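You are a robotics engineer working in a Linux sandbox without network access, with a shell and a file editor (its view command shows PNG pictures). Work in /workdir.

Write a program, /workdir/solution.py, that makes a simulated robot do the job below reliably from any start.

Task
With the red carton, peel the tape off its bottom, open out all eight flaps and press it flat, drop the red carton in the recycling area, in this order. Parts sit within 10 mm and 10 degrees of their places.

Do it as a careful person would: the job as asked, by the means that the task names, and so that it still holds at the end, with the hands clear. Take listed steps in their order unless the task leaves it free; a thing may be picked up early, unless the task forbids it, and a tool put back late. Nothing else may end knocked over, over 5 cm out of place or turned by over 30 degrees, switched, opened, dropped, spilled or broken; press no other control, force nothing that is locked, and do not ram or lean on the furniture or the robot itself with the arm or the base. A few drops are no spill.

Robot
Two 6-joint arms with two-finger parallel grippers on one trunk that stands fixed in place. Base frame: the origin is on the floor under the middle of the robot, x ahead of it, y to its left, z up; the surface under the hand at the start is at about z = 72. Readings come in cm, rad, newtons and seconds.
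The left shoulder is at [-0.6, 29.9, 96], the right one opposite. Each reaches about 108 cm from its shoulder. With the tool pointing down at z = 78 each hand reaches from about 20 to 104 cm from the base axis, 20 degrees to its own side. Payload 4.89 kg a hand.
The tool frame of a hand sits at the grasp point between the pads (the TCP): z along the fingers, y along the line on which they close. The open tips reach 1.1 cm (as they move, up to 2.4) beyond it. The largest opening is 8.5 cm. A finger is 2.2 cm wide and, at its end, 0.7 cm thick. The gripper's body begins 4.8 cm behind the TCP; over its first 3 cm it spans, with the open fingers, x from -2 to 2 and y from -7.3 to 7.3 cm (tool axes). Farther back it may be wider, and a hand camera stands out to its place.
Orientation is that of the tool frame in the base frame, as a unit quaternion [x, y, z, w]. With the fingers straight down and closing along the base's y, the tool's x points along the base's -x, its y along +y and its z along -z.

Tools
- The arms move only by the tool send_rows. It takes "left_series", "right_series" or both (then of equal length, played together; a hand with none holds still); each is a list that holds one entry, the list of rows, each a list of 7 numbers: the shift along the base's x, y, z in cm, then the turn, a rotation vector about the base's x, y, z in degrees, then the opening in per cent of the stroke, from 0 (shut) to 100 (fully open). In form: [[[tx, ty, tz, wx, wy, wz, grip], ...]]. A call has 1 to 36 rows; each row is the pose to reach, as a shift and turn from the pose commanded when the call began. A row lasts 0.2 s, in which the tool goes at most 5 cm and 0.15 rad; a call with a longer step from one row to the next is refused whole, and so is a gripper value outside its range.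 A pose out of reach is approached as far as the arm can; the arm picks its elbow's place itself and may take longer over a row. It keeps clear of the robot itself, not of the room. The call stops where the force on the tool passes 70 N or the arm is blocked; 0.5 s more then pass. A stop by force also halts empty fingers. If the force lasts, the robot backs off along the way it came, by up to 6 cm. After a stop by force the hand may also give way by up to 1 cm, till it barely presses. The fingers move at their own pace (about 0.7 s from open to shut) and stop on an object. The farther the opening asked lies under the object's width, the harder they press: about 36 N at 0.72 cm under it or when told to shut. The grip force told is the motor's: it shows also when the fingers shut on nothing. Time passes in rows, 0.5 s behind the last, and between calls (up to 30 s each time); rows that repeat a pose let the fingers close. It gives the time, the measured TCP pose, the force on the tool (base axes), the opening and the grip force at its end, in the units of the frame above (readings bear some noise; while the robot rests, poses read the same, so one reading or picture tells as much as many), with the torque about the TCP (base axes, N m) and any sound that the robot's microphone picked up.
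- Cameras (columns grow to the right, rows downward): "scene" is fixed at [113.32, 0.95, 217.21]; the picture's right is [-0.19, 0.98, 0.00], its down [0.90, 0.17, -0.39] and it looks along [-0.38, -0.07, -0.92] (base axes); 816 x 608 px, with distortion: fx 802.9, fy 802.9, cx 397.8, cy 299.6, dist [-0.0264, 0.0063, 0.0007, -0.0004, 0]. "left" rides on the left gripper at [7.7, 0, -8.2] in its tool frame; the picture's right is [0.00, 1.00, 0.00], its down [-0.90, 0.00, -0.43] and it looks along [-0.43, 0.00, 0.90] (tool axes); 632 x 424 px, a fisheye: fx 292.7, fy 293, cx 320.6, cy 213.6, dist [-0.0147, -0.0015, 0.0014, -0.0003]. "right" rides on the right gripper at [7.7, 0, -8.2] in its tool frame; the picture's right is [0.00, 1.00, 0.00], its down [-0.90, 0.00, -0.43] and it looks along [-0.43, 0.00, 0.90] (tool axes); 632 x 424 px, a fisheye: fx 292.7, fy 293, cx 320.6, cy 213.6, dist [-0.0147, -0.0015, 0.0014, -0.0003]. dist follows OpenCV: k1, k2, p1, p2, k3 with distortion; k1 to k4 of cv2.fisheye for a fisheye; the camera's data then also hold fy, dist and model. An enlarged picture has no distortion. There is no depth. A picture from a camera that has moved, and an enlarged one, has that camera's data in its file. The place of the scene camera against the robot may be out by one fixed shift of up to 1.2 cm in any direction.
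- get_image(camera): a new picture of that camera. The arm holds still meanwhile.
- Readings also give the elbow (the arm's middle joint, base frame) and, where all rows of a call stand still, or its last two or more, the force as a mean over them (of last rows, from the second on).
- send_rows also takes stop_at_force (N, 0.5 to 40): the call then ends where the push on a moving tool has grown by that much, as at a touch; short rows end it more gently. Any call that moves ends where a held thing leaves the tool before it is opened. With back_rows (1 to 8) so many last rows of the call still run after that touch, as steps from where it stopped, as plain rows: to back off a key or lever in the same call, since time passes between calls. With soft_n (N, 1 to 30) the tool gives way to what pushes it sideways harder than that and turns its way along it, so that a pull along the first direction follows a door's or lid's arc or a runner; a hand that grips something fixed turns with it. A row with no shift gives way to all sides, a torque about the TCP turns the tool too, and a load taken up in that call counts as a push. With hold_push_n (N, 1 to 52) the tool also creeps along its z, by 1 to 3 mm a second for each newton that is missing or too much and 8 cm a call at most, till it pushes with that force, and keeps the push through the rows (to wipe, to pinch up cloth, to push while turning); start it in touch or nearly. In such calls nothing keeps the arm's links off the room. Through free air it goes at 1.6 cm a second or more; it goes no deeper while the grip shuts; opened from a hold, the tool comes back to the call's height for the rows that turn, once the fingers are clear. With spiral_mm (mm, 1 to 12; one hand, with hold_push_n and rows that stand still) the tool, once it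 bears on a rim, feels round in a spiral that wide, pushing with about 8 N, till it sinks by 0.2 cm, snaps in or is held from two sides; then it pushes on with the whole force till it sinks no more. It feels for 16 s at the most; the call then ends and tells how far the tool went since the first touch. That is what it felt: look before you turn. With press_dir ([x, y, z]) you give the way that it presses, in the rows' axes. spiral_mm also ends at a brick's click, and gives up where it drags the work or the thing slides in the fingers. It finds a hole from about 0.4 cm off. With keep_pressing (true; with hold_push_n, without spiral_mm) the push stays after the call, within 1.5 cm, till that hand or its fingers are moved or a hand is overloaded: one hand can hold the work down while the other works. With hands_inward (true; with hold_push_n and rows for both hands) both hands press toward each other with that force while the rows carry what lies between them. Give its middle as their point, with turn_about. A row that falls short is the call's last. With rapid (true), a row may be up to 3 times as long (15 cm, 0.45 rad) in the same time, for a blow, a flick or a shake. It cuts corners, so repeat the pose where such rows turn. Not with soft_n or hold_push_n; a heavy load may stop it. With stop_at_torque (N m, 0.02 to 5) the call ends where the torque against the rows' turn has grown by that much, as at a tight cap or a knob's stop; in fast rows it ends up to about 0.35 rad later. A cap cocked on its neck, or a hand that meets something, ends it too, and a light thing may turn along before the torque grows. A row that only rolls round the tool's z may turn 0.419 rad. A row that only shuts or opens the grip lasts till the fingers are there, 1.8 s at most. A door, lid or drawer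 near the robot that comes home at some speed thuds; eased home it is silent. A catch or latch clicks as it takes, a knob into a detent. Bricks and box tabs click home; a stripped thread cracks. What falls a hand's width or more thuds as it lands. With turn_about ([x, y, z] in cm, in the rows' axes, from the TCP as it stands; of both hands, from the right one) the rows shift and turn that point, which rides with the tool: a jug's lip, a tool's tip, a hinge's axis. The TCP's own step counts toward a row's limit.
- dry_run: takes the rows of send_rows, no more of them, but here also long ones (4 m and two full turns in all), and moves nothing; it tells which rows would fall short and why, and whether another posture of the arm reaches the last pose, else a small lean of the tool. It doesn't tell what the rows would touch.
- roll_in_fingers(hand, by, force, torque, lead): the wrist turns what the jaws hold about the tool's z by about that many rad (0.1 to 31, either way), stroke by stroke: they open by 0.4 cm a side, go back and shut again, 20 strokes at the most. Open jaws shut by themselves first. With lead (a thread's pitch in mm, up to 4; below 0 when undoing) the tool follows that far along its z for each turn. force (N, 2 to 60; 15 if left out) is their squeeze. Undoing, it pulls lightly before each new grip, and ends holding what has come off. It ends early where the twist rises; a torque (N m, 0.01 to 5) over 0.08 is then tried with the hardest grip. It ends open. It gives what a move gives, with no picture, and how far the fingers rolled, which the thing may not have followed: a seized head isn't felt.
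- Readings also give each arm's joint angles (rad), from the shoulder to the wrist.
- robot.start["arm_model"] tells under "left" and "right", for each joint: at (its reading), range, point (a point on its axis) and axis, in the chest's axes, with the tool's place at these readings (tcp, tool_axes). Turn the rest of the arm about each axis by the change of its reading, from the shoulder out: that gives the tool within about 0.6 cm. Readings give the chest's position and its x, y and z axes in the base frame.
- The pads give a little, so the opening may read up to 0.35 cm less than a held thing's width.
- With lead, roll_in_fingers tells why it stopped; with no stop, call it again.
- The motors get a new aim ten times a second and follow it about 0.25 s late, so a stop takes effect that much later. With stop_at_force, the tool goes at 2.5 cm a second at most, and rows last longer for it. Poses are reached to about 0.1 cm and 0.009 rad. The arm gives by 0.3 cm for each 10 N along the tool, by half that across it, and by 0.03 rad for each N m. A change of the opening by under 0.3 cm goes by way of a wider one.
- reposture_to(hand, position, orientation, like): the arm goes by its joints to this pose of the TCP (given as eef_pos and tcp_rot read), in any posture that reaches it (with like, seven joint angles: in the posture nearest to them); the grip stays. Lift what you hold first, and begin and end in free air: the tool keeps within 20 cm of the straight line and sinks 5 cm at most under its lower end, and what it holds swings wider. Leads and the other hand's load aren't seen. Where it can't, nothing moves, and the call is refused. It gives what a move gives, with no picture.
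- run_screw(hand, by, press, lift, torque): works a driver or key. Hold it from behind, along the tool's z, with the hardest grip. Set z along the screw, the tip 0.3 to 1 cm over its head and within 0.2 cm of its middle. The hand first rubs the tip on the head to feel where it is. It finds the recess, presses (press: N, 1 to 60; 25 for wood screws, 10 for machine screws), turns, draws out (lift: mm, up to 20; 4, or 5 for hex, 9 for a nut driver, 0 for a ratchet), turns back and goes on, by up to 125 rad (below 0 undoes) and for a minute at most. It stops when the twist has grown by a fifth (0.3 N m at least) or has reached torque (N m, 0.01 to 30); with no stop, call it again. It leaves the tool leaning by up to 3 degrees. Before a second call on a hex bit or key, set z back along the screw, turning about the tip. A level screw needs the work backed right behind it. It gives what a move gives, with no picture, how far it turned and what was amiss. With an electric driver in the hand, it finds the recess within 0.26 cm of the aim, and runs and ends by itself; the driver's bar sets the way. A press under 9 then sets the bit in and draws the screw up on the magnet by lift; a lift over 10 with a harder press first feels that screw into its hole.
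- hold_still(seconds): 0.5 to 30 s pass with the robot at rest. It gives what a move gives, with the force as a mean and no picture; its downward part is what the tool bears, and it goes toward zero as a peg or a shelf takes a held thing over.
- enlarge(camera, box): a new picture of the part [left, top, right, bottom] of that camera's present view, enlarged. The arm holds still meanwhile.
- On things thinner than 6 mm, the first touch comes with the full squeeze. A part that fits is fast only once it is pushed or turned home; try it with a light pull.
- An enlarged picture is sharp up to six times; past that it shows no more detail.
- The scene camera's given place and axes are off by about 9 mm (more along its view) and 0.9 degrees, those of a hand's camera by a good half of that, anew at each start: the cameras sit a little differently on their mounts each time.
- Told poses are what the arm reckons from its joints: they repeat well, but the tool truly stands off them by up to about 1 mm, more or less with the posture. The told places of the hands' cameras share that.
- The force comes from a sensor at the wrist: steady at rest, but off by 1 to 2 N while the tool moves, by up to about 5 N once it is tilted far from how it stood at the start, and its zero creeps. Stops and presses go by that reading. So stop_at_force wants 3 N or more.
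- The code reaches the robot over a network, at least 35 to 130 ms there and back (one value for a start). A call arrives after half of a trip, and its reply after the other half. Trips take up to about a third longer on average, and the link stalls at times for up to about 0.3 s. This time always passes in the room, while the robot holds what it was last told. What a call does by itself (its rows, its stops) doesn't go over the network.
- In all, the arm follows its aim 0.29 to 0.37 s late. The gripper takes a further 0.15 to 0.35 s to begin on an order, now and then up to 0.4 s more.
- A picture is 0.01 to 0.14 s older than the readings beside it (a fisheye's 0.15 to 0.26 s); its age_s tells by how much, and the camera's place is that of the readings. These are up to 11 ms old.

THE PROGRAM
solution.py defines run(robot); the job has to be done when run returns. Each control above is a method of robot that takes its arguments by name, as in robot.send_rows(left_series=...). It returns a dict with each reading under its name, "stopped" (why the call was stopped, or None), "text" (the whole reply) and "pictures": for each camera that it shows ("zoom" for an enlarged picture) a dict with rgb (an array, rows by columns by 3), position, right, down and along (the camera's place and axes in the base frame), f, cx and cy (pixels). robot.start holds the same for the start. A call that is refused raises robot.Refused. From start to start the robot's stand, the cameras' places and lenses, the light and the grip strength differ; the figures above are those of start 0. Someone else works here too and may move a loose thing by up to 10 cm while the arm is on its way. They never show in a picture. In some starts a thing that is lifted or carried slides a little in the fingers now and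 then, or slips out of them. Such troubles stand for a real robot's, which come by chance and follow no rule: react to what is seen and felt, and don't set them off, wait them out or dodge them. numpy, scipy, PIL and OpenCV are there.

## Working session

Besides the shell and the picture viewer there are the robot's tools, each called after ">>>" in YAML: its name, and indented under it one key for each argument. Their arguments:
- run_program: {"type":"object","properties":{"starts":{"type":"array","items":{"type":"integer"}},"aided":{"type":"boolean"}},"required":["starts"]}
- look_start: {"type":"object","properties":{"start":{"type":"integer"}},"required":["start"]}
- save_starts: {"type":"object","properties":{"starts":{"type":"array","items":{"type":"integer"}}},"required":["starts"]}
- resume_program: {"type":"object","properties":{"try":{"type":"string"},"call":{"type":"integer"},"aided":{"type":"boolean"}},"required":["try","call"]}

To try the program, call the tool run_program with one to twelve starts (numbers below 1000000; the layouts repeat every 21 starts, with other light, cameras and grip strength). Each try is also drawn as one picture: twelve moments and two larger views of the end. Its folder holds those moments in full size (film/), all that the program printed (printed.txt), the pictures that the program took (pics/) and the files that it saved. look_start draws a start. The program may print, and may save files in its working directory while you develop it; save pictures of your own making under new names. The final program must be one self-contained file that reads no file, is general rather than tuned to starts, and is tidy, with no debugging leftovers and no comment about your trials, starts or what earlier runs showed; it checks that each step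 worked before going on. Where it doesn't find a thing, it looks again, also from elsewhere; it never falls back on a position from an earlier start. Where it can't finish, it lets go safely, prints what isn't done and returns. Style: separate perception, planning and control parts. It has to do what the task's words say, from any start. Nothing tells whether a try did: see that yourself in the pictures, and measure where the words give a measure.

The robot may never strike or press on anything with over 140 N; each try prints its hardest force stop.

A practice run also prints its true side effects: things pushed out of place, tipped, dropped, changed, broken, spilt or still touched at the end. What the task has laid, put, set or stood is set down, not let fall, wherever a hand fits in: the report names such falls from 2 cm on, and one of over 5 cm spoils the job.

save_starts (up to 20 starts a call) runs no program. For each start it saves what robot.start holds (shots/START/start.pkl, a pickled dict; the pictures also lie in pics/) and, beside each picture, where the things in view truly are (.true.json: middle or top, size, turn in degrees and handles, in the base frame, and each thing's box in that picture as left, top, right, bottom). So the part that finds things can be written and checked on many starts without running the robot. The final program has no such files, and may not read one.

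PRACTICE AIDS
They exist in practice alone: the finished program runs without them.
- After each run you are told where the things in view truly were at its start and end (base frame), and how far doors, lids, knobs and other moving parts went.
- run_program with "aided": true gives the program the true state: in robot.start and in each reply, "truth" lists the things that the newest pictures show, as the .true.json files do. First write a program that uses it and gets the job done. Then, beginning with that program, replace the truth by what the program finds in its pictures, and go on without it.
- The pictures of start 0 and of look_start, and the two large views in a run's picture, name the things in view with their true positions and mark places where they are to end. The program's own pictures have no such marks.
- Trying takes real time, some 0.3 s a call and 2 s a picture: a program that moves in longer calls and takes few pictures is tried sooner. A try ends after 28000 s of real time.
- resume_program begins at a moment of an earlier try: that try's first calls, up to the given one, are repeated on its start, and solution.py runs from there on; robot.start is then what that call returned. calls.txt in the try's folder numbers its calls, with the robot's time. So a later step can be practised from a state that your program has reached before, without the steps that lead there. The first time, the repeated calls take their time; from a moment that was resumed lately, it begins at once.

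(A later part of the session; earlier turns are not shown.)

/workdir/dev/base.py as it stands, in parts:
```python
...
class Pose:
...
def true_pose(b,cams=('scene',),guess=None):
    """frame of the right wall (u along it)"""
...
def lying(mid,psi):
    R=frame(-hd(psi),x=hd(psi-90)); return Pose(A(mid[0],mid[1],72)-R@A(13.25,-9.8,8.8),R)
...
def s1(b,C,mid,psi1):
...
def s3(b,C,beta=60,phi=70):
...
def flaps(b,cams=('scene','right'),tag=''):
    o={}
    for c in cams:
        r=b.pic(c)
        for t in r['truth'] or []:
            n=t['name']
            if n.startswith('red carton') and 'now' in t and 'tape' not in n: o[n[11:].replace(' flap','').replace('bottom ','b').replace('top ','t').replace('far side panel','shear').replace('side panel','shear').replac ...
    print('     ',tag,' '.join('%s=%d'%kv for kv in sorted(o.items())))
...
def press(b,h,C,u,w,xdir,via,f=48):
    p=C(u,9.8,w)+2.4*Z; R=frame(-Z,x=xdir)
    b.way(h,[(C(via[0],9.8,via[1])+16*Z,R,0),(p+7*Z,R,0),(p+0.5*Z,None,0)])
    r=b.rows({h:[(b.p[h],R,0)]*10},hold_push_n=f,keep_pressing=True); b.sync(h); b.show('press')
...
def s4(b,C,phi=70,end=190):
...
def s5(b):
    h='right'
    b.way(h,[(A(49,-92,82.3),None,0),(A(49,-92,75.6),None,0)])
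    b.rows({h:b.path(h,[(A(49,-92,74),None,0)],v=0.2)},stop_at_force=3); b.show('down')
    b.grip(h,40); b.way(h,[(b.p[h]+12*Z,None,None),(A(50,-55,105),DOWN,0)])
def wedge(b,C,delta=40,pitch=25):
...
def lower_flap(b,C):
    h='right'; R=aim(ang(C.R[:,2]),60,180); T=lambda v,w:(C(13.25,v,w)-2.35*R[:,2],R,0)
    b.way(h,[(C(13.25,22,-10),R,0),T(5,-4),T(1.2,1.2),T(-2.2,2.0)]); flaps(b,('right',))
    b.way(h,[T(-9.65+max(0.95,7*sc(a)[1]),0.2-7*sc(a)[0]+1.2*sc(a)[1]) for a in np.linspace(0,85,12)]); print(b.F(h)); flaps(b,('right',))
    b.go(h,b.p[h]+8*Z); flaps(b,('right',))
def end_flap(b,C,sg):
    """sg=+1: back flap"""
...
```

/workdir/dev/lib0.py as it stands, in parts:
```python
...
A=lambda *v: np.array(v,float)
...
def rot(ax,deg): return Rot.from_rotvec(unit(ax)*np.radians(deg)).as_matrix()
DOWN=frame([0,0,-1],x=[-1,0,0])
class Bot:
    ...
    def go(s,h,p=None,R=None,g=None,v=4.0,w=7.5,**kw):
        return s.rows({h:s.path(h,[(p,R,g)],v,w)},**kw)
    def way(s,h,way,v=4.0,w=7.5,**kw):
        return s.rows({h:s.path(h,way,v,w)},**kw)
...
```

```bash
cd /workdir/dev; cat kin.py; cat cam.py; cat fake.py; cat L.py; cat pr.sh; cat mont.py
```

```text
class Arm:
    IDX=[0,1,3,4,5,6]
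    def __init__(s,m):
        i=s.IDX
        s.q0=np.array(m['at'])[i]; s.lim=np.array(m['range'])[i]
        s.pt=np.array(m['point'])[i]+[0,0,96]; s.ax=np.array(m['axis'])[i]; s.ax/=np.linalg.norm(s.ax,axis=1)[:,None]
        s.tcp=np.array(m['tcp'])+[0,0,96]; s.R0=Rot.from_matrix(np.array(m['tool_axes']).T).as_matrix()
    def fk(s,q):
        R=np.eye(3); t=np.zeros(3); P=[];X=[]
        Rs=Rot.from_rotvec(s.ax*(q-s.q0)[:,None]).as_matrix()
        for k in range(6):
            P.append(R@s.pt[k]+t); X.append(R@s.ax[k])
            t=t+R@(s.pt[k]-Rs[k]@s.pt[k]); R=R@Rs[k]
        return R@s.tcp+t,R@s.R0,np.array(P),np.array(X)
    def ik(s,p,R,q,n=30):
        q=q.copy()
        for _ in range(n):
            p1,R1,P,X=s.fk(q)
            e=np.r_[(p-p1)/30,Rot.from_matrix(R@R1.T).as_rotvec()]
            if np.linalg.norm(e)<1e-4: break
            J=np.r_[np.cross(X,p1-P).T/30,X.T]
            d=J.T@np.linalg.solve(J@J.T+1e-4*np.eye(6),e)
            q=np.clip(q+d*min(1,0.3/np.abs(d).max()),s.lim[:,0],s.lim[:,1])
        return q,np.linalg.norm(e)
    def follow(s,p,R,q):
        p0,R0,_,_=s.fk(q); rv=Rot.from_matrix(R@R0.T).as_rotvec()
        n=int(max(1,np.linalg.norm(p-p0)/5,np.linalg.norm(rv)/0.15))
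        worst=0
        for k in range(1,n+1):
            q,e=s.ik(p0+(p-p0)*k/n,Rot.from_rotvec(rv*k/n).as_matrix()@R0,q); worst=max(worst,e)
        return q,worst
import cv2, json
def load_pic(path):
    d=json.load(open(path.replace('.png','.json')))
    for k in ('position','right','down','along','dist'):
        if k in d: d[k]=np.array(d[k],float)
    d['rgb']=cv2.imread(path)[...,::-1].copy(); return d
def project(c,P):
    P=np.asarray(P,float)-c['position']; x=P@c['right']; y=P@c['down']; z=P@c['along']
    m=c.get('model'); k=c.get('dist')
    if m=='fisheye':
        r=np.hypot(x,y)+1e-9; t=np.arctan2(r,z); s=t*(1+k[0]*t**2+k[1]*t**4+k[2]*t**6+k[3]*t**8)/r; a,b=x*s,y*s
    else:
        a,b=x/z,y/z
        if m=='radial':
            r=a*a+b*b; s=1+k[0]*r+k[1]*r*r+k[4]*r**3
            a,b=a*s+2*k[2]*a*b+k[3]*(r+2*a*a),b*s+k[2]*(r+2*b*b)+2*k[3]*a*b
    return np.stack([c['f']*a+c['cx'],c.get('fy',c['f'])*b+c['cy']],-1)
def rays(c,uv):
    uv=np.asarray(uv,float).reshape(-1,1,2); K=np.array([[c['f'],0,c['cx']],[0,c.get('fy',c['f']),c['cy']],[0,0,1]])
    m=c.get('model')
    if m=='fisheye': n=cv2.fisheye.undistortPoints(uv,K,np.array(c['dist']))
    else: n=cv2.undistortPoints(uv,K,np.array(c['dist']) if m else None)
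    n=n.reshape(-1,2); d=n[:,:1]*c['right']+n[:,1:]*c['down']+c['along']
    return d/np.linalg.norm(d,axis=1)[:,None]
def onz(c,uv,z):
    d=rays(c,uv); return c['position']+d*((z-c['position'][2])/d[:,2])[:,None]
def tri(obs):
    M=np.zeros((3,3)); v=np.zeros(3)
    for c,uv in obs:
        d=rays(c,uv)[0]; Q=np.eye(3)-np.outer(d,d); M+=Q; v+=Q@c['position']
    return np.linalg.solve(M,v)
def ortho(c,z,x0=25,x1=120,y0=-80,y1=50,s=6):
    X,Y=np.meshgrid(np.arange(x1,x0,-1/s),np.arange(y1,y0,-1/s),indexing='ij')
    uv=project(c,np.stack([X,Y,np.full_like(X,z)],-1)).astype(np.float32)
    return cv2.remap(c['rgb'],uv[...,0],uv[...,1],cv2.INTER_LINEAR)
from L import *
def seg_d(a,b,c,d):
    t=np.linspace(0,1,12)[:,None]; P=a+(b-a)*t; v=d-c
    s=np.clip((P-c)@v/max(v@v,1e-9),0,1)[:,None]
    return np.linalg.norm(P-c-s*v,axis=1).min()
def caps(arm,q):
    p,R,P,X=arm.fk(q); z=R[:,2]; y=R[:,1]; x=R[:,0]; C=p-24.2*z
    o=unit(P[4]-P[3]); e=unit(C-P[4])
    return {'upper':(P[1],P[2]+13.1*o,5.5),'elbow':(P[2]+2*o,P[2]+14*o,6),'fore':(P[2],P[3],4.2),'w1':(P[3]-2*o,P[4],4.5),'w2':(P[4]-e,C,4.5),
      'w3':(C-2*z,p-11*z,4.3),'body':(p-7*z-4.3*y,p-7*z+4.3*y,2.2),'fing':(p-5*z,p+1.3*z,1.1),'cam':(p+7.7*x-8.2*z,p+8.7*x-10.5*z,2.3)}
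class Refused(Exception): pass
class Fake:
    Refused=Refused
    def __init__(s,start,verbose=True):
        s.start=pickle.load(open(f'/workdir/shots/{start}/start.pkl','rb')); s.verbose=verbose
        T={}
        for c in ['scene','left','right']:
            for t in json.load(open(f'/workdir/shots/{start}/pics/000_{c}.true.json'))['things']: T[t['name']]=t
        s.start['truth']=list(T.values()); s.off=A(*T['recycling area']['top'])-A(88.5,12,72)
        s.arm={h:Arm(s.start['arm_model'][h]) for h in('left','right')}; s.q={h:s.arm[h].q0.copy() for h in s.arm}
        s.cmd={h:(A(*s.start[h+'_eef_pos']),Rot.from_quat(s.start[h+'_tcp_rot']).as_matrix()) for h in s.arm}; s.t=0; s.n=0; s.g={h:100 for h in s.arm}
    def at(s,spec):
        for h,(p,R) in spec.items():
            s.q[h],e=s.arm[h].follow(p,R,s.q[h]); s.cmd[h]=(p,R)
        s.start=s.rep(); return s
    def rep(s):
        r=dict(s.start); r['text']=''; r['time']=s.t; r['truth']=None
        for h in s.arm:
            p,R,_,_=s.arm[h].fk(s.q[h]); r[h+'_eef_pos']=list(p); r[h+'_tcp_rot']=list(Rot.from_matrix(R).as_quat()); r[h+'_gripper_width']=s.g[h]*0.085
            r[h+'_joint angles']=list(np.insert(s.q[h],2,0))
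        return r
    def clear(s):
        K={h:caps(s.arm[h],s.q[h]) for h in s.arm}; o=s.off; out={}
        out['arms']=min((seg_d(a[0],a[1],b[0],b[1])-a[2]-b[2],i+'/'+j) for i,a in K['left'].items() for j,b in K['right'].items())
        out['pole']=min((seg_d(a[0],a[1],A(62,40,0)+o,A(62,40,250)+o)-a[2]-2.5,i) for i,a in K['left'].items())
        for h in K:
            out[h[0]+'tab']=min([(min(a[0][2],a[1][2])-a[2]-72,i) for i,a in K[h].items() if i!='fing' and max(a[0][0],a[1][0])+a[2]>40+o[0]]+[(99,'')])
            out[h[0]+'self']=min((seg_d(K[h][i][0],K[h][i][1],K[h][j][0],K[h][j][1])-K[h][i][2]-K[h][j][2],i+'/'+j) for i in('fore','upper') for j in('w3','body','cam'))
            lo,hi=A(86,-120,72)+o,A(113,-36,100)+o
            out[h[0]+'box']=min((min(np.linalg.norm(P-np.clip(P,lo,hi)) for P in np.linspace(a[0],a[1],5))-a[2],i) for i,a in K[h].items())
        return out
    def send_rows(s,left_series=None,right_series=None,**kw):
        S={h:v[0] for h,v in(('left',left_series),('right',right_series)) if v}; s.n+=1
        n=len(next(iter(S.values()))); worst={}; err={h:0 for h in S}; dq={h:0 for h in S}; sing={h:9 for h in S}; new={}
        for k in range(n):
            for h in S:
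                r=np.array(S[h][k]); p=s.cmd[h][0]+r[:3]; R=Rot.from_rotvec(np.radians(r[3:6])).as_matrix()@s.cmd[h][1]
                q,e=s.arm[h].follow(p,R,s.q[h]); dq[h]=max(dq[h],np.abs(q-s.q[h]).max()); s.q[h]=q; err[h]=max(err[h],e); new[h]=(p,R); s.g[h]=r[6]
                sing[h]=min(sing[h],abs(np.sin(q[4])))
            if k%2==0 or k==n-1:
                for a,v in s.clear().items(): worst[a]=min(worst.get(a,(999,'')),v)
        s.cmd.update(new); s.t+=0.2*n+0.6
        bad=any(e>2e-3 for e in err.values()) or any(v[0]<3 for v in worst.values()) or any(v>0.4 for v in dq.values()) or any(v<0.25 for v in sing.values())
        if s.verbose or bad:
            print('  !!' if bad else '    ','call',s.n,*['%s q%s err%.3f dq%.2f s%.2f'%(h[0],np.round(np.degrees(s.q[h])).astype(int),err[h],dq[h],sing[h]) for h in S],*['%s=%.0f(%s)'%(a,*v) for a,v in worst.items() if v[0]<6])
        return s.rep()
    def get_image(s,**k): return s.rep()
    enlarge=get_image; hold_still=get_image
if __name__=='__main__':
    import sys
    ns={}; exec(open('/workdir/solution.py').read(),ns); ns['Bot'].show=lambda s,tag='':print(tag) if tag else None
    for st in sys.argv[1:]: print('START',st); ns['run'](Fake(int(st)).at(ns['FAKE_AT']() if 'FAKE_AT' in ns else {}))
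import numpy as np, pickle
from scipy.spatial.transform import Rotation as Rot, Slerp
np.set_printoptions(precision=2, suppress=True, linewidth=200)
A=lambda *v: np.array(v,float)
def unit(v):
    v=np.asarray(v,float); return v/np.linalg.norm(v)
def frame(z,x=None,y=None):
    z=unit(z)
    if x is not None:
        x=unit(np.asarray(x,float)-np.dot(x,z)*z); y=np.cross(z,x)
    else:
        y=unit(np.asarray(y,float)-np.dot(y,z)*z); x=np.cross(y,z)
    return np.column_stack([x,y,z])
def rot(ax,deg): return Rot.from_rotvec(unit(ax)*np.radians(deg)).as_matrix()
DOWN=frame([0,0,-1],x=[-1,0,0])
class Bot:
    def __init__(s,robot):
        s.r=robot; s.last=robot.start; s.p={}; s.R={}; s.g={}; s.truth={}
        s.n=0
        for h in ('left','right'):
            s.sync(h); s.g[h]=min(100,max(0,s.last[h+'_gripper_width']/8.5*100))
            if s.last[h+'_grip_force']>5: s.g[h]=0
        s.note(s.last)
    def sync(s,h):
        s.p[h]=np.array(s.last[h+'_eef_pos'],float); s.R[h]=Rot.from_quat(s.last[h+'_tcp_rot']).as_matrix()
    def note(s,rep):
        t=rep.get('truth')
        if t:
            if isinstance(t,dict): t=t.get('things',t)
            for x in t: s.truth[x['name']]=x
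    def pos(s,h): return np.array(s.last[h+'_eef_pos'],float)
    def F(s,h): return np.array(s.last[h+'_contact_force'],float)
    def rows(s,paths,**kw):
        n=max(len(v) for v in paths.values())
        i=0
        while i<n:
            args={}
            for h,v in paths.items():
                v=v+[v[-1]]*(n-len(v))
                rows=[]
                for p,R,g in v[i:i+36]:
                    rows.append([*map(float,p-s.p[h]),*map(float,np.degrees(Rot.from_matrix(R@s.R[h].T).as_rotvec())),float(g)])
                args[h+'_series']=[rows]
            rep=s.r.send_rows(**args,**kw); s.last=rep; s.note(rep); s.n+=1
            for h,v in paths.items():
                v=v+[v[-1]]*(n-len(v))
                s.p[h],s.R[h],s.g[h]=v[min(i+36,n)-1]
            extra=[l for l in rep['text'].split('\n') if l and not l.startswith(('time:','left_','right_','chest','left joints allow','right joints allow'))]
            if extra: print('   NOTE',extra)
            if rep['stopped'] or 'short by' in rep['text'] or 'out of reach' in rep['text']:
                print('STOPPED',rep['stopped'])
                for h in paths: s.sync(h)
                return rep
            i+=36
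        return rep
    def path(s,h,way,v=4.0,w=7.5):
        p0,R0,g0=s.p[h],s.R[h],s.g[h]; out=[]
        for p,R,g in way:
            p=p0 if p is None else np.array(p,float); R=R0 if R is None else R; g=g0 if g is None else g
            rv=Rot.from_matrix(R@R0.T).as_rotvec()
            n=int(max(1,np.ceil(np.linalg.norm(p-p0)/v-1e-6),np.ceil(np.degrees(np.linalg.norm(rv))/w-1e-6)))
            for k in range(1,n+1):
                out.append((p0+(p-p0)*k/n,Rot.from_rotvec(rv*k/n).as_matrix()@R0,g))
            p0,R0,g0=p,R,g
        return out
    def go(s,h,p=None,R=None,g=None,v=4.0,w=7.5,**kw):
        return s.rows({h:s.path(h,[(p,R,g)],v,w)},**kw)
    def way(s,h,way,v=4.0,w=7.5,**kw):
        return s.rows({h:s.path(h,way,v,w)},**kw)
    def grip(s,h,g): return s.rows({h:[(s.p[h],s.R[h],g)]})
    def pic(s,c):
        rep=s.r.get_image(camera=c); s.note(rep); s.n+=1; return rep
    def zoom(s,c,box):
        rep=s.r.enlarge(camera=c,box=box); s.note(rep); s.n+=1; return rep
    def show(s,tag=''):
        l=s.last
        print('[%d] %s t=%.1f'%(s.n,tag,l['time']),*['%s p%s F%s M%s w%.2f gf%.0f'%(h[0].upper(),A(*l[h+'_eef_pos']),A(*l[h+'_contact_force']),A(*l[h+'_moment']),l[h+'_gripper_width'],l[h+'_grip_force']) for h in ('left','right')])
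def tr(rep,full=False):
    t=rep.get('truth') or []
    if isinstance(t,dict): t=t.get('things',t)
    o=[]
    for x in t:
        if x['name'].startswith('red'):
            if full: print('   ',{k:v for k,v in x.items() if k!='box'})
            elif 'now' in x: o.append('%s=%.0f'%(x['name'][11:].replace(' flap','').replace(' ','_'),x['now']))
            else: o.append('%s c%s yaw%s tilt%s'%(x['name'],x.get('centre'),x.get('yaw'),x.get('tilt')))
    if o: print('    ',' '.join(sorted(o)))
class Arm:
    IDX=[0,1,3,4,5,6]
    def __init__(s,m):
        i=s.IDX
        s.q0=np.array(m['at'])[i]; s.lim=np.array(m['range'])[i]
        s.pt=np.array(m['point'])[i]+[0,0,96]; s.ax=np.array(m['axis'])[i]; s.ax/=np.linalg.norm(s.ax,axis=1)[:,None]
        s.tcp=np.array(m['tcp'])+[0,0,96]; s.R0=Rot.from_matrix(np.array(m['tool_axes']).T).as_matrix()
    def fk(s,q):
        R=np.eye(3); t=np.zeros(3); P=[];X=[]
        Rs=Rot.from_rotvec(s.ax*(q-s.q0)[:,None]).as_matrix()
        for k in range(6):
            P.append(R@s.pt[k]+t); X.append(R@s.ax[k])
            t=t+R@(s.pt[k]-Rs[k]@s.pt[k]); R=R@Rs[k]
        return R@s.tcp+t,R@s.R0,np.array(P),np.array(X)
    def ik(s,p,R,q,n=30):
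        q=q.copy()
        for _ in range(n):
            p1,R1,P,X=s.fk(q)
            e=np.r_[(p-p1)/30,Rot.from_matrix(R@R1.T).as_rotvec()]
            if np.linalg.norm(e)<1e-4: break
            J=np.r_[np.cross(X,p1-P).T/30,X.T]
            d=J.T@np.linalg.solve(J@J.T+1e-4*np.eye(6),e)
            q=np.clip(q+d*min(1,0.3/np.abs(d).max()),s.lim[:,0],s.lim[:,1])
        return q,np.linalg.norm(e)
    def follow(s,p,R,q):
        p0,R0,_,_=s.fk(q); rv=Rot.from_matrix(R@R0.T).as_rotvec()
        n=int(max(1,np.linalg.norm(p-p0)/5,np.linalg.norm(rv)/0.15))
        worst=0
        for k in range(1,n+1):
            q,e=s.ik(p0+(p-p0)*k/n,Rot.from_rotvec(rv*k/n).as_matrix()@R0,q); worst=max(worst,e)
        return q,worst
import cv2, json
def load_pic(path):
    d=json.load(open(path.replace('.png','.json')))
    for k in ('position','right','down','along','dist'):
        if k in d: d[k]=np.array(d[k],float)
    d['rgb']=cv2.imread(path)[...,::-1].copy(); return d
def project(c,P):
    P=np.asarray(P,float)-c['position']; x=P@c['right']; y=P@c['down']; z=P@c['along']
    m=c.get('model'); k=c.get('dist')
    if m=='fisheye':
        r=np.hypot(x,y)+1e-9; t=np.arctan2(r,z); s=t*(1+k[0]*t**2+k[1]*t**4+k[2]*t**6+k[3]*t**8)/r; a,b=x*s,y*s
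    else:
        a,b=x/z,y/z
        if m=='radial':
            r=a*a+b*b; s=1+k[0]*r+k[1]*r*r+k[4]*r**3
            a,b=a*s+2*k[2]*a*b+k[3]*(r+2*a*a),b*s+k[2]*(r+2*b*b)+2*k[3]*a*b
    return np.stack([c['f']*a+c['cx'],c.get('fy',c['f'])*b+c['cy']],-1)
def rays(c,uv):
    uv=np.asarray(uv,float).reshape(-1,1,2); K=np.array([[c['f'],0,c['cx']],[0,c.get('fy',c['f']),c['cy']],[0,0,1]])
    m=c.get('model')
    if m=='fisheye': n=cv2.fisheye.undistortPoints(uv,K,np.array(c['dist']))
    else: n=cv2.undistortPoints(uv,K,np.array(c['dist']) if m else None)
    n=n.reshape(-1,2); d=n[:,:1]*c['right']+n[:,1:]*c['down']+c['along']
    return d/np.linalg.norm(d,axis=1)[:,None]
def onz(c,uv,z):
    d=rays(c,uv); return c['position']+d*((z-c['position'][2])/d[:,2])[:,None]
def tri(obs):
    M=np.zeros((3,3)); v=np.zeros(3)
    for c,uv in obs:
        d=rays(c,uv)[0]; Q=np.eye(3)-np.outer(d,d); M+=Q; v+=Q@c['position']
    return np.linalg.solve(M,v)
def ortho(c,z,x0=25,x1=120,y0=-80,y1=50,s=6):
    X,Y=np.meshgrid(np.arange(x1,x0,-1/s),np.arange(y1,y0,-1/s),indexing='ij')
    uv=project(c,np.stack([X,Y,np.full_like(X,z)],-1)).astype(np.float32)
    return cv2.remap(c['rgb'],uv[...,0],uv[...,1],cv2.INTER_LINEAR)
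#!/bin/bash
d=$(ls -d /workdir/runs/*/ | tail -1); cat $d/printed.txt | sed 's/red carton //g; s/  */ /g; s/np.float64//g' | cut -c1-${1:-240} | grep -v '^\.\.\.' | grep -v '^ NOTE .*stopped in row'
import sys,glob
from PIL import Image, ImageDraw
def mont(files,out='/workdir/v/m.jpg',cols=2,scale=1.0):
    ims=[Image.open(f).convert('RGB') for f in files]
    ims=[i.resize((int(i.width*scale),int(i.height*scale)),Image.LANCZOS) for i in ims]
    w=max(i.width for i in ims); h=max(i.height for i in ims)
    rows=(len(ims)+cols-1)//cols
    M=Image.new('RGB',(w*cols,h*rows))
    for k,(i,f) in enumerate(zip(ims,files)):
        M.paste(i,(w*(k%cols),h*(k//cols))); ImageDraw.Draw(M).text((w*(k%cols)+3,h*(k//cols)+3),f.split('/')[-1],fill=(255,255,0))
    M.save(out,quality=88)
if __name__=='__main__':
    mont(sys.argv[3:],cols=int(sys.argv[1]),scale=float(sys.argv[2]))
```

View /workdir/start0/pics/000_scene.png

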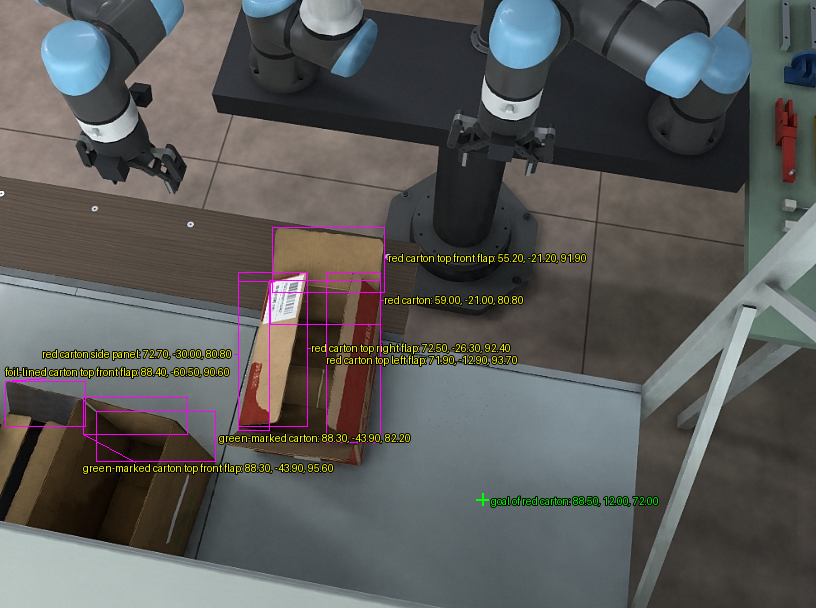

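```bash
cd /workdir; ls runs; ls runs/012_start0 runs/012_start0/film; python3 -c "
import json
T={}
for c in ['scene','left','right']:
    for t in json.load(open(f'shots/0/pics/000_{c}.true.json'))['things']: T[t['name']]=t
for k,t in T.items(): print({a:b for a,b in t.items() if a!='box'})
"
```

```text
002_start1
004_start0
005_start1
006_start1
007_start1
008_start0
009_start0
010_start0
011_start0
012_start0
runs/012_start0:
calls.txt
film
film.png
pics
printed.txt
solution.py

runs/012_start0/film:
00_53s.png
01_73s.png
02_88s.png
03_106s.png
04_124s.png
05_147s.png
06_172s.png
07_186s.png
08_189s.png
09_193s.png
10_196s.png
11_199s.png
{'name': 'red carton', 'centre': [59.0, -21.0, 80.8], 'size': [19.0, 0.3, 16.5], 'yaw': -87.0, 'tilt': 0, 'foot_top_z': [72.5, 89.1]}
{'name': 'recycling area', 'top': [88.5, 12.0, 72.0], 'size': [52.0, 50.0], 'yaw': -90.0}
{'name': 'red carton top right flap', 'centre': [72.5, -26.3, 92.4], 'handles': [[72.4, -23.5, 94.7]], 'moves': 'turns', 'axis': [-1.0, -0.05, 0.0], 'pivot': [72.7, -30.0, 89.4], 'now': 51.2, 'shut_open': [90.0, 0.0]}
{'name': 'red carton top front flap', 'centre': [55.2, -21.2, 91.9], 'handles': [[52.3, -21.3, 94.1]], 'moves': 'turns', 'axis': [-0.05, 1.0, 0.0], 'pivot': [59.0, -21.0, 89.1], 'now': -53.3, 'shut_open': [90.0, 0.0]}
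{'name': 'green-marked carton top front flap', 'centre': [88.3, -43.9, 95.6], 'handles': [[88.2, -43.9, 98.3]], 'moves': 'turns', 'axis': [0.06, 1.0, 0.0], 'pivot': [88.3, -43.9, 91.8], 'now': -1.0, 'shut_open': [90.0, 0.0]}
{'name': 'red carton top left flap', 'centre': [71.9, -12.9, 93.7], 'handles': [[71.9, -14.6, 96.8]], 'moves': 'turns', 'axis': [1.0, 0.05, 0.0], 'pivot': [71.8, -10.7, 89.4], 'now': 27.4, 'shut_open': [90.0, 0.0]}
{'name': 'red carton side panel', 'centre': [72.7, -30.0, 80.8], 'handles': [[72.7, -30.0, 87.4]], 'moves': 'turns', 'axis': [0.0, 0.0, 1.0], 'pivot': [59.6, -30.5, 80.7], 'now': -0.0, 'shut_open': [0.0, 88.0]}
{'name': 'foil-lined carton top front flap', 'centre': [88.4, -60.5, 90.6], 'handles': [[87.0, -60.4, 92.4]], 'moves': 'turns', 'axis': [0.06, 1.0, 0.0], 'pivot': [90.4, -60.6, 87.7], 'now': -35.0, 'shut_open': [90.0, 0.0]}
{'name': 'green-marked carton', 'centre': [88.3, -43.9, 82.2], 'size': [15.3, 0.3, 19.2], 'yaw': -93.0, 'tilt': 0, 'foot_top_z': [72.5, 91.8]}
```

View /workdir/runs/012_start0/film.png

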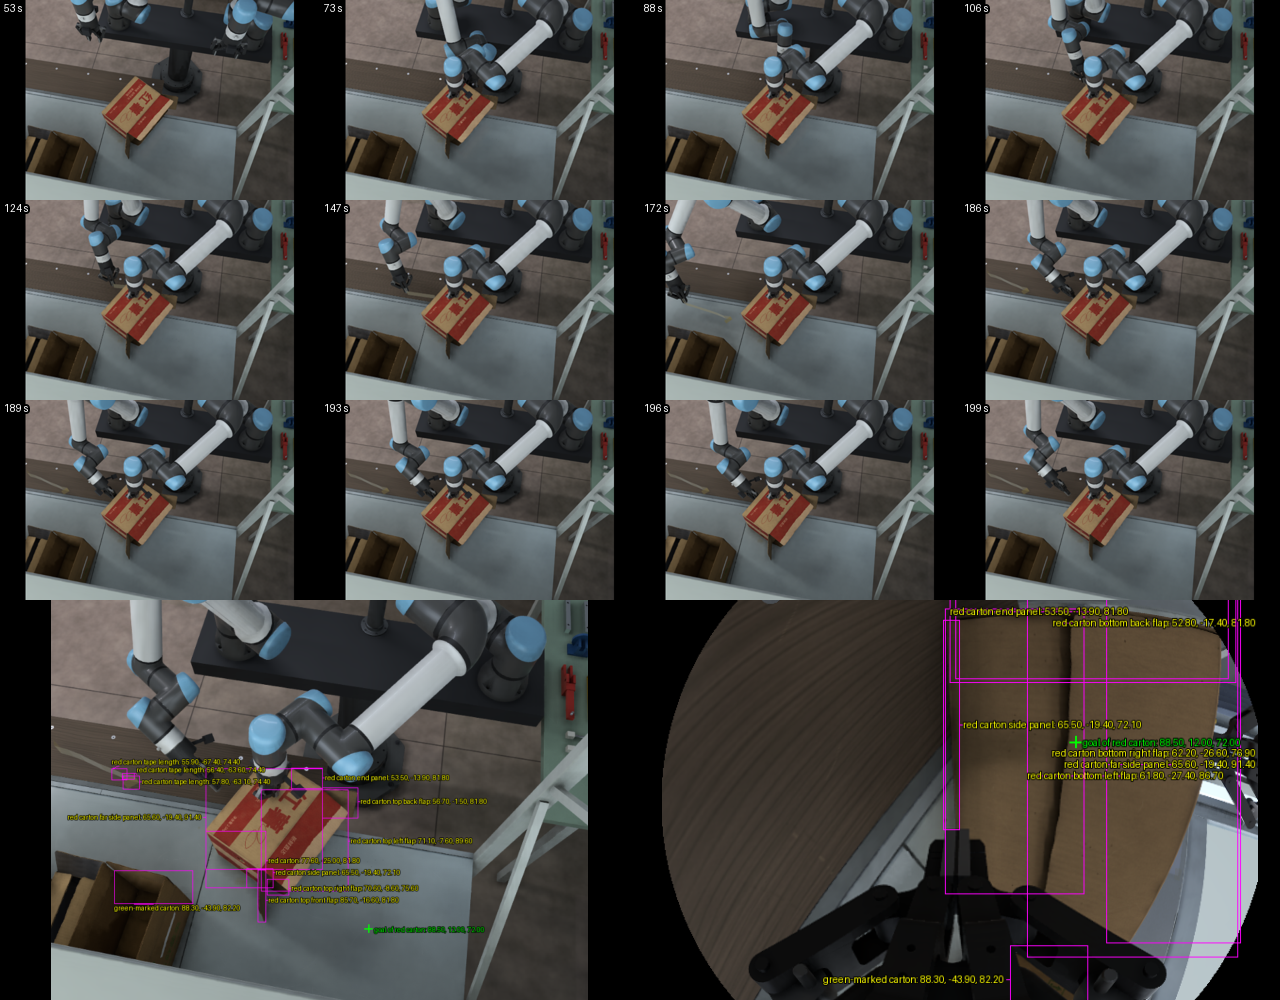

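```bash
cd /workdir/dev; cat > x.py <<'EOF'
def run(robot):
    b=Bot(robot); off=robot.off if type(robot).__name__=='Fake' else A(0,0,0)
    C=true_pose(b,guess=Pose(A(59,-21,72)+off,rot(Z,2.8)))
    b.go('left',[42,15,115])
    mid,psi=(65,-20),-118
    s1(b,C,mid,psi)
    b.go('right',[45,-40,115],DOWN)
    C=true_pose(b,guess=lying(mid,psi))
    press(b,'left',C,18,8.5,-C.R[:,2],(33,8))
    C=true_pose(b,guess=C)
    s3(b,C); s4(b,C); s5(b); flaps(b)
    b.way('left',[(b.p['left']+6*Z,None,0),(C(36,26,6),None,0),(A(42,15,112),DOWN,0)])
    C=true_pose(b,guess=C); print('CALL',b.n)
    flaps(b,('scene','left','right'))
    print('.'*2500)
EOF
cat lib0.py base.py x.py > ../solution.py; python3 fake.py 0 | grep '!!'
```

```text
  !! call 34 r q[ -72   44   98  133   61 -106] err0.000 dq0.00 s0.87 rtab=3(cam)
  !! call 35 r q[ -72   44   98  133   61 -106] err0.000 dq0.00 s0.87 rtab=3(cam)
```

>>> run_program:
  starts: [0]
  aided: true

```text
start 0: the program ran to its end; ended at 99 s after 60 calls; force stops 0; side effects: none; picture: runs/013_start0/film.png
truly, at the start (base frame, cm): red carton middle [59.0, -21.0, 80.8], turned -87.0 degrees; recycling area top [88.5, 12.0, 72.0], turned -90.0 degrees; red carton top right flap middle [72.5, -26.3, 92.4], turned to 51.2 degrees (shut 90.0, open 0.0); red carton top front flap middle [55.2, -21.2, 91.9], turned to -53.3 degrees (shut 90.0, open 0.0); green-marked carton top front flap middle [88.3, -43.9, 95.6], turned to -1.0 degrees (shut 90.0, open 0.0); red carton top left flap middle [71.9, -12.9, 93.7], turned to 27.4 degrees (shut 90.0, open 0.0); red carton side panel middle [72.7, -30.0, 80.8], turned to -0.0 degrees (shut 0.0, open 88.0); foil-lined carton top front flap middle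 [88.4, -60.5, 90.6], turned to -35.0 degrees (shut 90.0, open 0.0); green-marked carton middle [88.3, -43.9, 82.2], turned -93.0 degrees
truly, at the end (base frame, cm): red carton middle [76.8, -26.3, 81.8], turned -28.0 degrees; recycling area top [88.5, 12.0, 72.0], turned -90.0 degrees; red carton bottom left flap middle [60.7, -28.2, 86.7], turned to 83.6 degrees (shut 90.0, open 0.0); red carton top back flap middle [57.1, -1.9, 81.8], turned to -29.4 degrees (shut 90.0, open 0.0); red carton tape length middle [63.1, -68.6, 74.4], turned to -45.5 degrees (shut 0.0, open 165.0); red carton tape length middle [63.9, -68.5, 74.4], turned to 156.0 degrees (shut 0.0, open 165.0); red carton tape length middle [61.6, -71.8, 74.4], turned to 9.9 degrees (shut 0.0, open 165.0); red carton tape length middle [58.9, -74.6, 74.4], turned to 7.3 degrees (shut 0.0, open 165.0); red carton bottom front flap middle [68.7, -31.4, 81.8], turned to 90.1 degrees (shut 90.0, open 0.0); red carton tape length middle [56.8, -77.8, 74.4], turned to 4.7 degrees (shut 0.0, open 165.0); red carton bottom back flap middle [53.7, -23.5, 81.8], turned to 90.1 degrees (shut 90.0, open 0.0); red carton bottom right flap middle [60.9, -28.3, 76.9], turned to 83.4 degrees (shut 90.0, open 0.0); red carton far side panel middle [65.0, -20.1, 91.4], turned to 0.5 degrees (shut 0.0, open 88.0); red carton tape length middle [54.9, -81.2, 74.4], turned to 3.0 degrees (shut 0.0, open 165.0); green-marked carton top front flap middle [88.3, -43.9, 95.6], turned to -1.0 degrees (shut 90.0, open 0.0); foil-lined carton top front flap middle [88.4, -60.5, 90.6], turned to -35.0 degrees (shut 90.0, open 0.0)
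truly, parts that move: red carton top right flap turns from 90 (shut) to 0 (open) degrees: 51.2 at the start, 48.6 to 52 on the way, 48.6 at the end; red carton top front flap turns from 90 (shut) to 0 (open) degrees: -53.3 at the start, -54.3 to -53.1 on the way, -53.1 at the end; green-marked carton top front flap turns from 90 (shut) to 0 (open) degrees: -1 at the start, -1 to -1 on the way, -1 at the end; red carton top left flap turns from 90 (shut) to 0 (open) degrees: 27.4 at the start, -90.2 to 27.4 on the way, 23.4 at the end; red carton side panel turns from 0 (shut) to 88 (open) degrees: -0 at the start, -0.2 to -0 on the way, -0.2 at the end; foil-lined carton top front flap turns from 90 (shut) to 0 (open) degrees: -35 at the start, -35 to -35 on the way, -35 at the end; red carton far side panel turns from 0 (shut) to 88 (open) degrees: 0 at the start, -0.2 to 0.5 on the way, 0.5 at the end; red carton top back flap turns from 90 (shut) to 0 (open) degrees: -28.7 at the start, -29.7 to -28.7 on the way, -29.4 at the end
.....................................................................................................................................................................................................................................................................................................................................................................................................................................................................................................................................................................................................................................................................................................................................................................................................................................................................................................................................................................................................................................................................................................................................................................................................................................................................................................................................................................................................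..............................................................................................................................................................................................................................................................................................................................................................................................................................................................................................................................................................................................................................................................................................................................................................................................................................................................................................................................................................................................................................................................................................................................................................................................
```

```bash
cd /workdir/dev; ./pr.sh
```

```text
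 c[59.0, -21.0, 80.8] yaw-87.0 tilt0 side_panel=-0 top_front=-53 top_left=27 top_right=51
 pose [ 58.99 -21.02 72. ] u [1. 0.05 0. ] w [0. 0. 1.] mid [ 72.22 -20.36 80.8 ] psi -180.0
[4] flap held t=7.8 L p[ 41.96 15.02 115.02] F[-0.5 0.9 0.8] M[-0.13 -0.1 0.02] w8.53 gf0 R p[ 71.74 -10.72 95.04] F[ 0.9 -1.7 2.6] M[ 0.08 -0.01 -0.03] w0.29 gf31
[5] turned t=14.4 L p[ 41.96 15.02 115.01] F[-0.9 0.4 0.8] M[-0.04 -0.12 0.01] w8.53 gf0 R p[ 44.1 -38.76 95.05] F[ 0.3 0.8 -0.3] M[ 0.16 0.14 -0.04] w0.29 gf30
 bottom_front=90 bottom_right=90 end_panel=0 far_side_panel=0 c[60.2, -42.2, 80.9] yaw42.0 tilt0 side_panel=-0 top_back=-29 top_front=-54 top_left=0 top_right=52
 pose [ 60.19 -42.21 72.1 ] u [-0.66 0.75 0. ] w [0. 0. 1.] mid [ 51.39 -32.31 80.9 ] psi -180.0
[7] half t=19.2 L p[ 41.96 15.02 115.01] F[-0.7 -0.1 0.3] M[ 0.03 -0.09 0.01] w8.53 gf0 R p[ 59.22 -25.21 103.64] F[ 0.7 -1.9 2.8] M[0.25 0.09 0.01] w0.29 gf31
 bottom_back=90 bottom_front=90 bottom_left=90 bottom_right=90 end_panel=-0 far_side_panel=0 c[67.9, -35.3, 85.1] yaw42.0 tilt50 side_panel=0 tape_length=-0 top_back=-29 top_front=-54 top_left=-50 top_right=52
 pose [ 62.83 -39.81 79.39] u [-0.66 0.75 -0. ] w [0.57 0.51 0.65] mid [ 59.02 -25.44 85.05] psi -138.2
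[9] tipped t=23.2 L p[ 41.96 15.02 115.01] F[-0.4 0.3 0.9] M[-0.05 -0.07 0.01] w8.53 gf0 R p[ 71.42 -14.14 97.08] F[-1. -1.2 1.9] M[0.21 0.13 0.1 ] w0.29 gf31
 bottom_front=90 bottom_right=90 end_panel=0 far_side_panel=-0 c[74.0, -29.8, 81.9] yaw-138.0 tilt90 side_panel=-0 top_back=-29 top_front=-54 top_left=-90 top_right=52
 pose [ 67.42 -35.74 81.99] u [-0.67 0.74 -0. ] w [ 0.74 0.67 -0.01] mid [ 65.05 -20.01 81.85] psi -137.8
 bottom_front=90 bottom_right=90 end_panel=-0 far_side_panel=-0 c[76.7, -26.3, 81.8] yaw-178.0 tilt90 top_back=-30 top_left=-22
 pose [ 72.45 -34.09 81.8 ] u [-0.88 0.48 -0. ] w [0.48 0.88 0. ] mid [ 65.03 -20.02 81.75] psi -118.6
[17] press t=40.2 L p[ 60.67 -18. 93.93] F[-7.4 7.4 47.3] M[0.02 0.04 0.06] w0.00 gf26 R p[ 44.84 -39.91 115.07] F[ 0.1 -0.4 -0.4] M[0.06 0.03 0.01] w5.07 gf0
 bottom_front=90 bottom_right=90 end_panel=0 far_side_panel=-0 c[76.7, -26.3, 81.8] yaw151.0 tilt90 side_panel=-0 top_back=-30 top_front=-53 top_left=-17 top_right=50
 pose [ 72.39 -34.05 81.8 ] u [-0.88 0.48 -0. ] w [0.48 0.88 0. ] mid [ 64.97 -19.98 81.75] psi -118.6
[21] wall t=46.3 L p[ 60.68 -18. 93.93] F[-7. 8. 45.] M[ 0.27 0.23 -0.02] w0.00 gf26 R p[ 49.52 -14.11 81.97] F[ 0. 0.4 -0.1] M[-0.04 0. 0. ] w3.87 gf0
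 bottom_front=90 bottom_right=90 end_panel=0 far_side_panel=-0 c[76.7, -26.3, 81.8] yaw148.0 tilt90 tape c[51.3, -16.2, 81.8] yaw-27.0 tilt90 side_panel=-0 tape_length=24 top_back=-30 top_front=-53 top_left=-8 top_right=50
[23] under t=48.7 L p[ 60.68 -18. 93.93] F[-6.7 6.8 47.4] M[0.16 0.01 0.07] w0.00 gf26 R p[ 48.09 -16.64 81.98] F[ 0.4 1.2 -0.1] M[-0.11 0.09 -0.04] w3.87 gf0
 bottom_front=90 bottom_left=90 bottom_right=90 end_panel=0 far_side_panel=-0 c[76.7, -26.3, 81.8] yaw151.0 tilt90 tape c[50.4, -16.4, 81.8] yaw17.0 tilt90 side_panel=-0 tape_length=68 top_back=-30 top_front=-53 top_left=-4 top_right=50
[25] pinch t=51.9 L p[ 60.68 -18.01 93.93] F[-7.6 6.3 49.4] M[ 0.18 -0.01 0.02] w0.00 gf26 R p[ 49.46 -15.41 81.95] F[-0.4 0.1 0.2] M[-0.04 0.01 0.02] w0.05 gf1
 bottom_front=90 bottom_right=90 end_panel=0 far_side_panel=-0 c[76.7, -26.3, 81.8] yaw146.0 tilt90 side_panel=-0 tape_length=70 top_back=-30 top_front=-53 top_left=1 top_right=50
STOPPED stopped in row 5 (right hand): the held thing left the tool; the commanded pose is now the measured one
tab up [27] p(29.10 4.45) pull 0.7 at 37 v-0.5 Mz -0.03 | hold u10.9 w4.2 N49.0 w0.05
a1=40 [28] p(31.31 2.44) pull 14.5 at 101 v-1.1 Mz -0.04 | hold u11.1 w2.6 N48.7 w0.05
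a1=80 [29] p(33.06 -0.40) pull 8.9 at 172 v-1.2 Mz 0.20 | hold u10.3 w1.8 N49.4 w0.05
a1=120 [30] p(32.44 -4.08) pull 3.3 at 266 v-1.3 Mz 0.04 | hold u7.4 w0.1 N47.1 w0.05
a1=155 [31] p(30.03 -6.21) pull 0.2 at 324 v-1.0 Mz -0.01 | hold u7.8 w1.1 N44.0 w0.05
a1=190 [32] p(27.00 -6.89) pull 1.5 at 315 v0.4 Mz -0.01 | hold u7.7 w0.8 N48.4 w0.05
 bback=90 bfront=90 bleft=89 bright=89 shear=0 tback=-30 tfront=-53 tleft=15 tright=50
s=3.00 [35] p(23.71 -9.54) pull 11.7 at 218 v1.4 Mz 0.26 | hold u3.7 w-3.8 N47.0 w0.05
s=6.00 [36] p(20.11 -12.46) pull 13.0 at 206 v0.7 Mz 0.29 | hold u3.3 w-3.9 N47.5 w0.05
 bback=90 bfront=90 bleft=87 bright=87 shear=0 tback=-30 tleft=18 tright=49
s=9.00 [38] p(16.54 -15.39) pull 11.1 at 200 v-1.1 Mz 0.19 | hold u3.0 w-4.2 N45.5 w0.05
s=12.00 [39] p(13.04 -18.25) pull 13.9 at 205 v-1.0 Mz 0.24 | hold u2.3 w-4.5 N47.5 w0.05
 bback=90 bfront=90 bleft=87 bright=87 shear=0 tback=-30 tleft=20
s=15.00 [41] p(9.55 -21.27) pull 13.8 at 200 v-1.4 Mz 0.31 | hold u1.6 w-4.9 N45.7 w0.05
s=18.00 [42] p(6.06 -24.14) pull 14.8 at 198 v-1.0 Mz 0.27 | hold u1.8 w-4.9 N47.1 w0.05
 bback=90 bfront=90 bleft=86 bright=86 shear=0 tback=-30 tleft=21
s=21.00 [44] p(2.33 -27.46) pull 3.9 at 198 v-1.3 Mz 0.10 | hold u1.7 w-5.1 N46.7 w0.05
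s=24.00 [45] p(-1.05 -30.05) pull 13.9 at 201 v-0.9 Mz 0.27 | hold u1.8 w-4.5 N46.4 w0.05
 bback=90 bfront=90 bleft=83 bright=83 shear=0 tback=-29 tleft=22
s=27.00 [47] p(-4.74 -33.45) pull 1.4 at 338 v-1.2 Mz 0.02 | hold u-0.2 w-4.7 N47.0 w0.05
s=30.00 [48] p(-8.25 -36.45) pull 1.0 at 310 v-0.8 Mz 0.00 | hold u-0.1 w-4.5 N46.8 w0.05
 bback=90 bfront=90 bleft=83 bright=83 shear=0 tback=-29 tleft=23 tright=49
STOPPED stopped in row 7 (right hand): the force on the tool changed by as much as was asked; the commanded pose now lies on the row's line, as far along as the tool got
[51] down t=90.1 L p[ 60.76 -18.35 93.93] F[-2.2 -3.9 45.6] M[-0.04 -0.05 -0.01] w0.00 gf26 R p[ 49.08 -91.94 74.64] F[-1.1 -1.1 0.7] M[ 0.16 -0.17 0.01] w0.05 gf28
 bback=90 bfront=90 bleft=84 bright=83 shear=0 tback=-29 tfront=-53 tleft=23 tright=49
 bottom_back=90 bottom_front=90 bottom_left=84 bottom_right=83 far_side_panel=0 c[76.8, -26.3, 81.8] yaw-28.0 tilt90 tape_length=-46 tape_length=10 tape_length=156 tape_length=3 tape_length=5 tape_length=7 top_back=-29
 pose [ 72.72 -34.2 81.8 ] u [-0.88 0.47 -0. ] w [0.47 0.88 0. ] mid [ 65.18 -20.2 81.75] psi -118.1
CALL 57
 bback=90 bfront=90 bleft=84 bright=83 shear=0 tback=-29
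```

View /workdir/runs/013_start0/film.png

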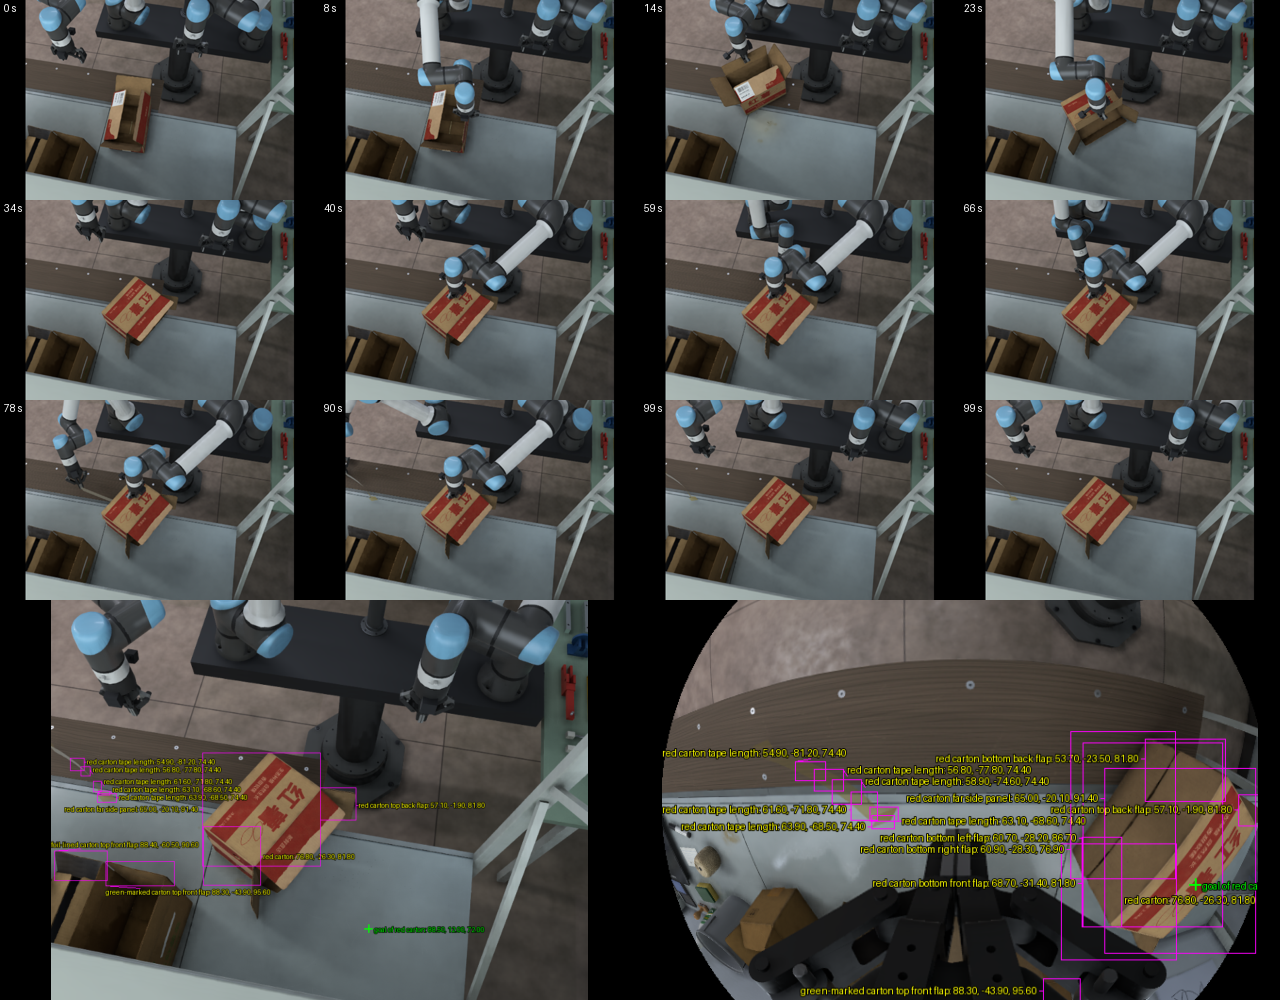

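```bash
cd /workdir/dev; cat > x.py <<'EOF'
def FAKE_AT(): return {'left':(A(42,15,112),DOWN),'right':(A(50,-55,105),DOWN)}
def run(robot):
    b=Bot(robot)
    C=true_pose(b,guess=lying((65.18,-20.2),-118.1))
    wedge(b,C); print('CALL',b.n)
    C=true_pose(b,guess=C)
    lower_flap(b,C); print('CALL',b.n); end_flap(b,C,-1); end_flap(b,C,1)
    true_pose(b)
    print('.'*2500)
EOF
cat lib0.py base.py x.py > ../solution.py; python3 fake.py 0 | cut -c1-200; tail -5 ../runs/013_start0/calls.txt
```

```text
START 0
     call 1 l q[ 36  51 112 224  61  75] err0.000 dq0.23 s0.87 lself=4(fore/w3)
     call 2 l q[ 36  52 109 222  61  75] err0.000 dq0.01 s0.87 lself=5(fore/w3)
s -0.5 [0. 0. 0.]
       
     call 3 l q[ 36  52 108 222  62  75] err0.000 dq0.01 s0.88 lself=5(fore/w3)
s 0 [0. 0. 0.]
       
     call 4 l q[ 37  52 108 221  62  75] err0.000 dq0.01 s0.88 lself=5(fore/w3)
s 0.35 [0. 0. 0.]
       
     call 5 l q[ 37  52 107 221  62  76] err0.000 dq0.01 s0.88 lself=5(fore/w3)
s 0.7 [0. 0. 0.]
       
     call 6 l q[ 37  53 107 221  62  76] err0.000 dq0.01 s0.88 lself=5(fore/w3)
out [25.96 -0.55] [0. 0. 0.]
       
     call 7 l q[ 38  53 106 220  63  76] err0.000 dq0.01 s0.89 lself=5(fore/w3)
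out [25.78 -1.12] [0. 0. 0.]
       
     call 8 l q[ 39  53 105 220  63  77] err0.000 dq0.01 s0.89 lself=5(fore/w3)
out [25.6  -1.69] [0. 0. 0.]
       
     call 9 l q[ 39  53 101 216  64  77] err0.000 dq0.01 s0.90 lself=5(fore/w3)
in [0. 0. 0.]
       
     call 10 l q[ 44  46  99 207  68  79] err0.000 dq0.02 s0.90 lself=5(fore/w3)
arc [0. 0. 0.]
       
     call 11 l q[ 34  34 106 201  60  74] err0.000 dq0.03 s0.86 lself=6(fore/w3)
arc [0. 0. 0.]
       
     call 12 l q[ 20  -8 101  93  90  20] err0.000 dq0.26 s0.87 lself=6(fore/w3)
       
CALL 28
     call 13 r q[-11  25 124 159  61 -70] err0.000 dq0.13 s0.87
       
     call 14 r q[-21  30 131 166  60 -82] err0.000 dq0.02 s0.87 rtab=4(cam)
[0. 0. 0.]
       
     call 15 r q[-21  18 130 151  60 -82] err0.000 dq0.13 s0.87
       
CALL 34
     call 16 r q[ -4  36 127 201  77 -16] err0.000 dq0.15 s0.86 rself=6(fore/w3)
[0. 0. 0.]
       
     call 17 r q[-15  34 132 201  70 -26] err0.000 dq0.03 s0.94
[0. 0. 0.]
       
     call 18 r q[-20  37 122 192  67 -30] err0.000 dq0.03 s0.92
[0. 0. 0.]
       
     call 19 r q[-28  11 148 189  63 -38] err0.000 dq0.11 s0.89
       
     call 20 r q[ -10   30  109  119   55 -123] err0.000 dq0.17 s0.77
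[0. 0. 0.]
       
     call 21 r q[ -18   24  119  118   58 -132] err0.000 dq0.05 s0.82
[0. 0. 0.]
       
     call 22 r q[ -19   15  133  122   59 -133] err0.000 dq0.03 s0.85
[0. 0. 0.]
       
     call 23 r q[ -28   19  110   98   63 -143] err0.000 dq0.10 s0.86
       
........................................................................................................................................................................................................
56 99.0 s send_rows
57 99.1 s get_image
58 99.2 s get_image
59 99.3 s get_image
60 99.4 s get_image
```

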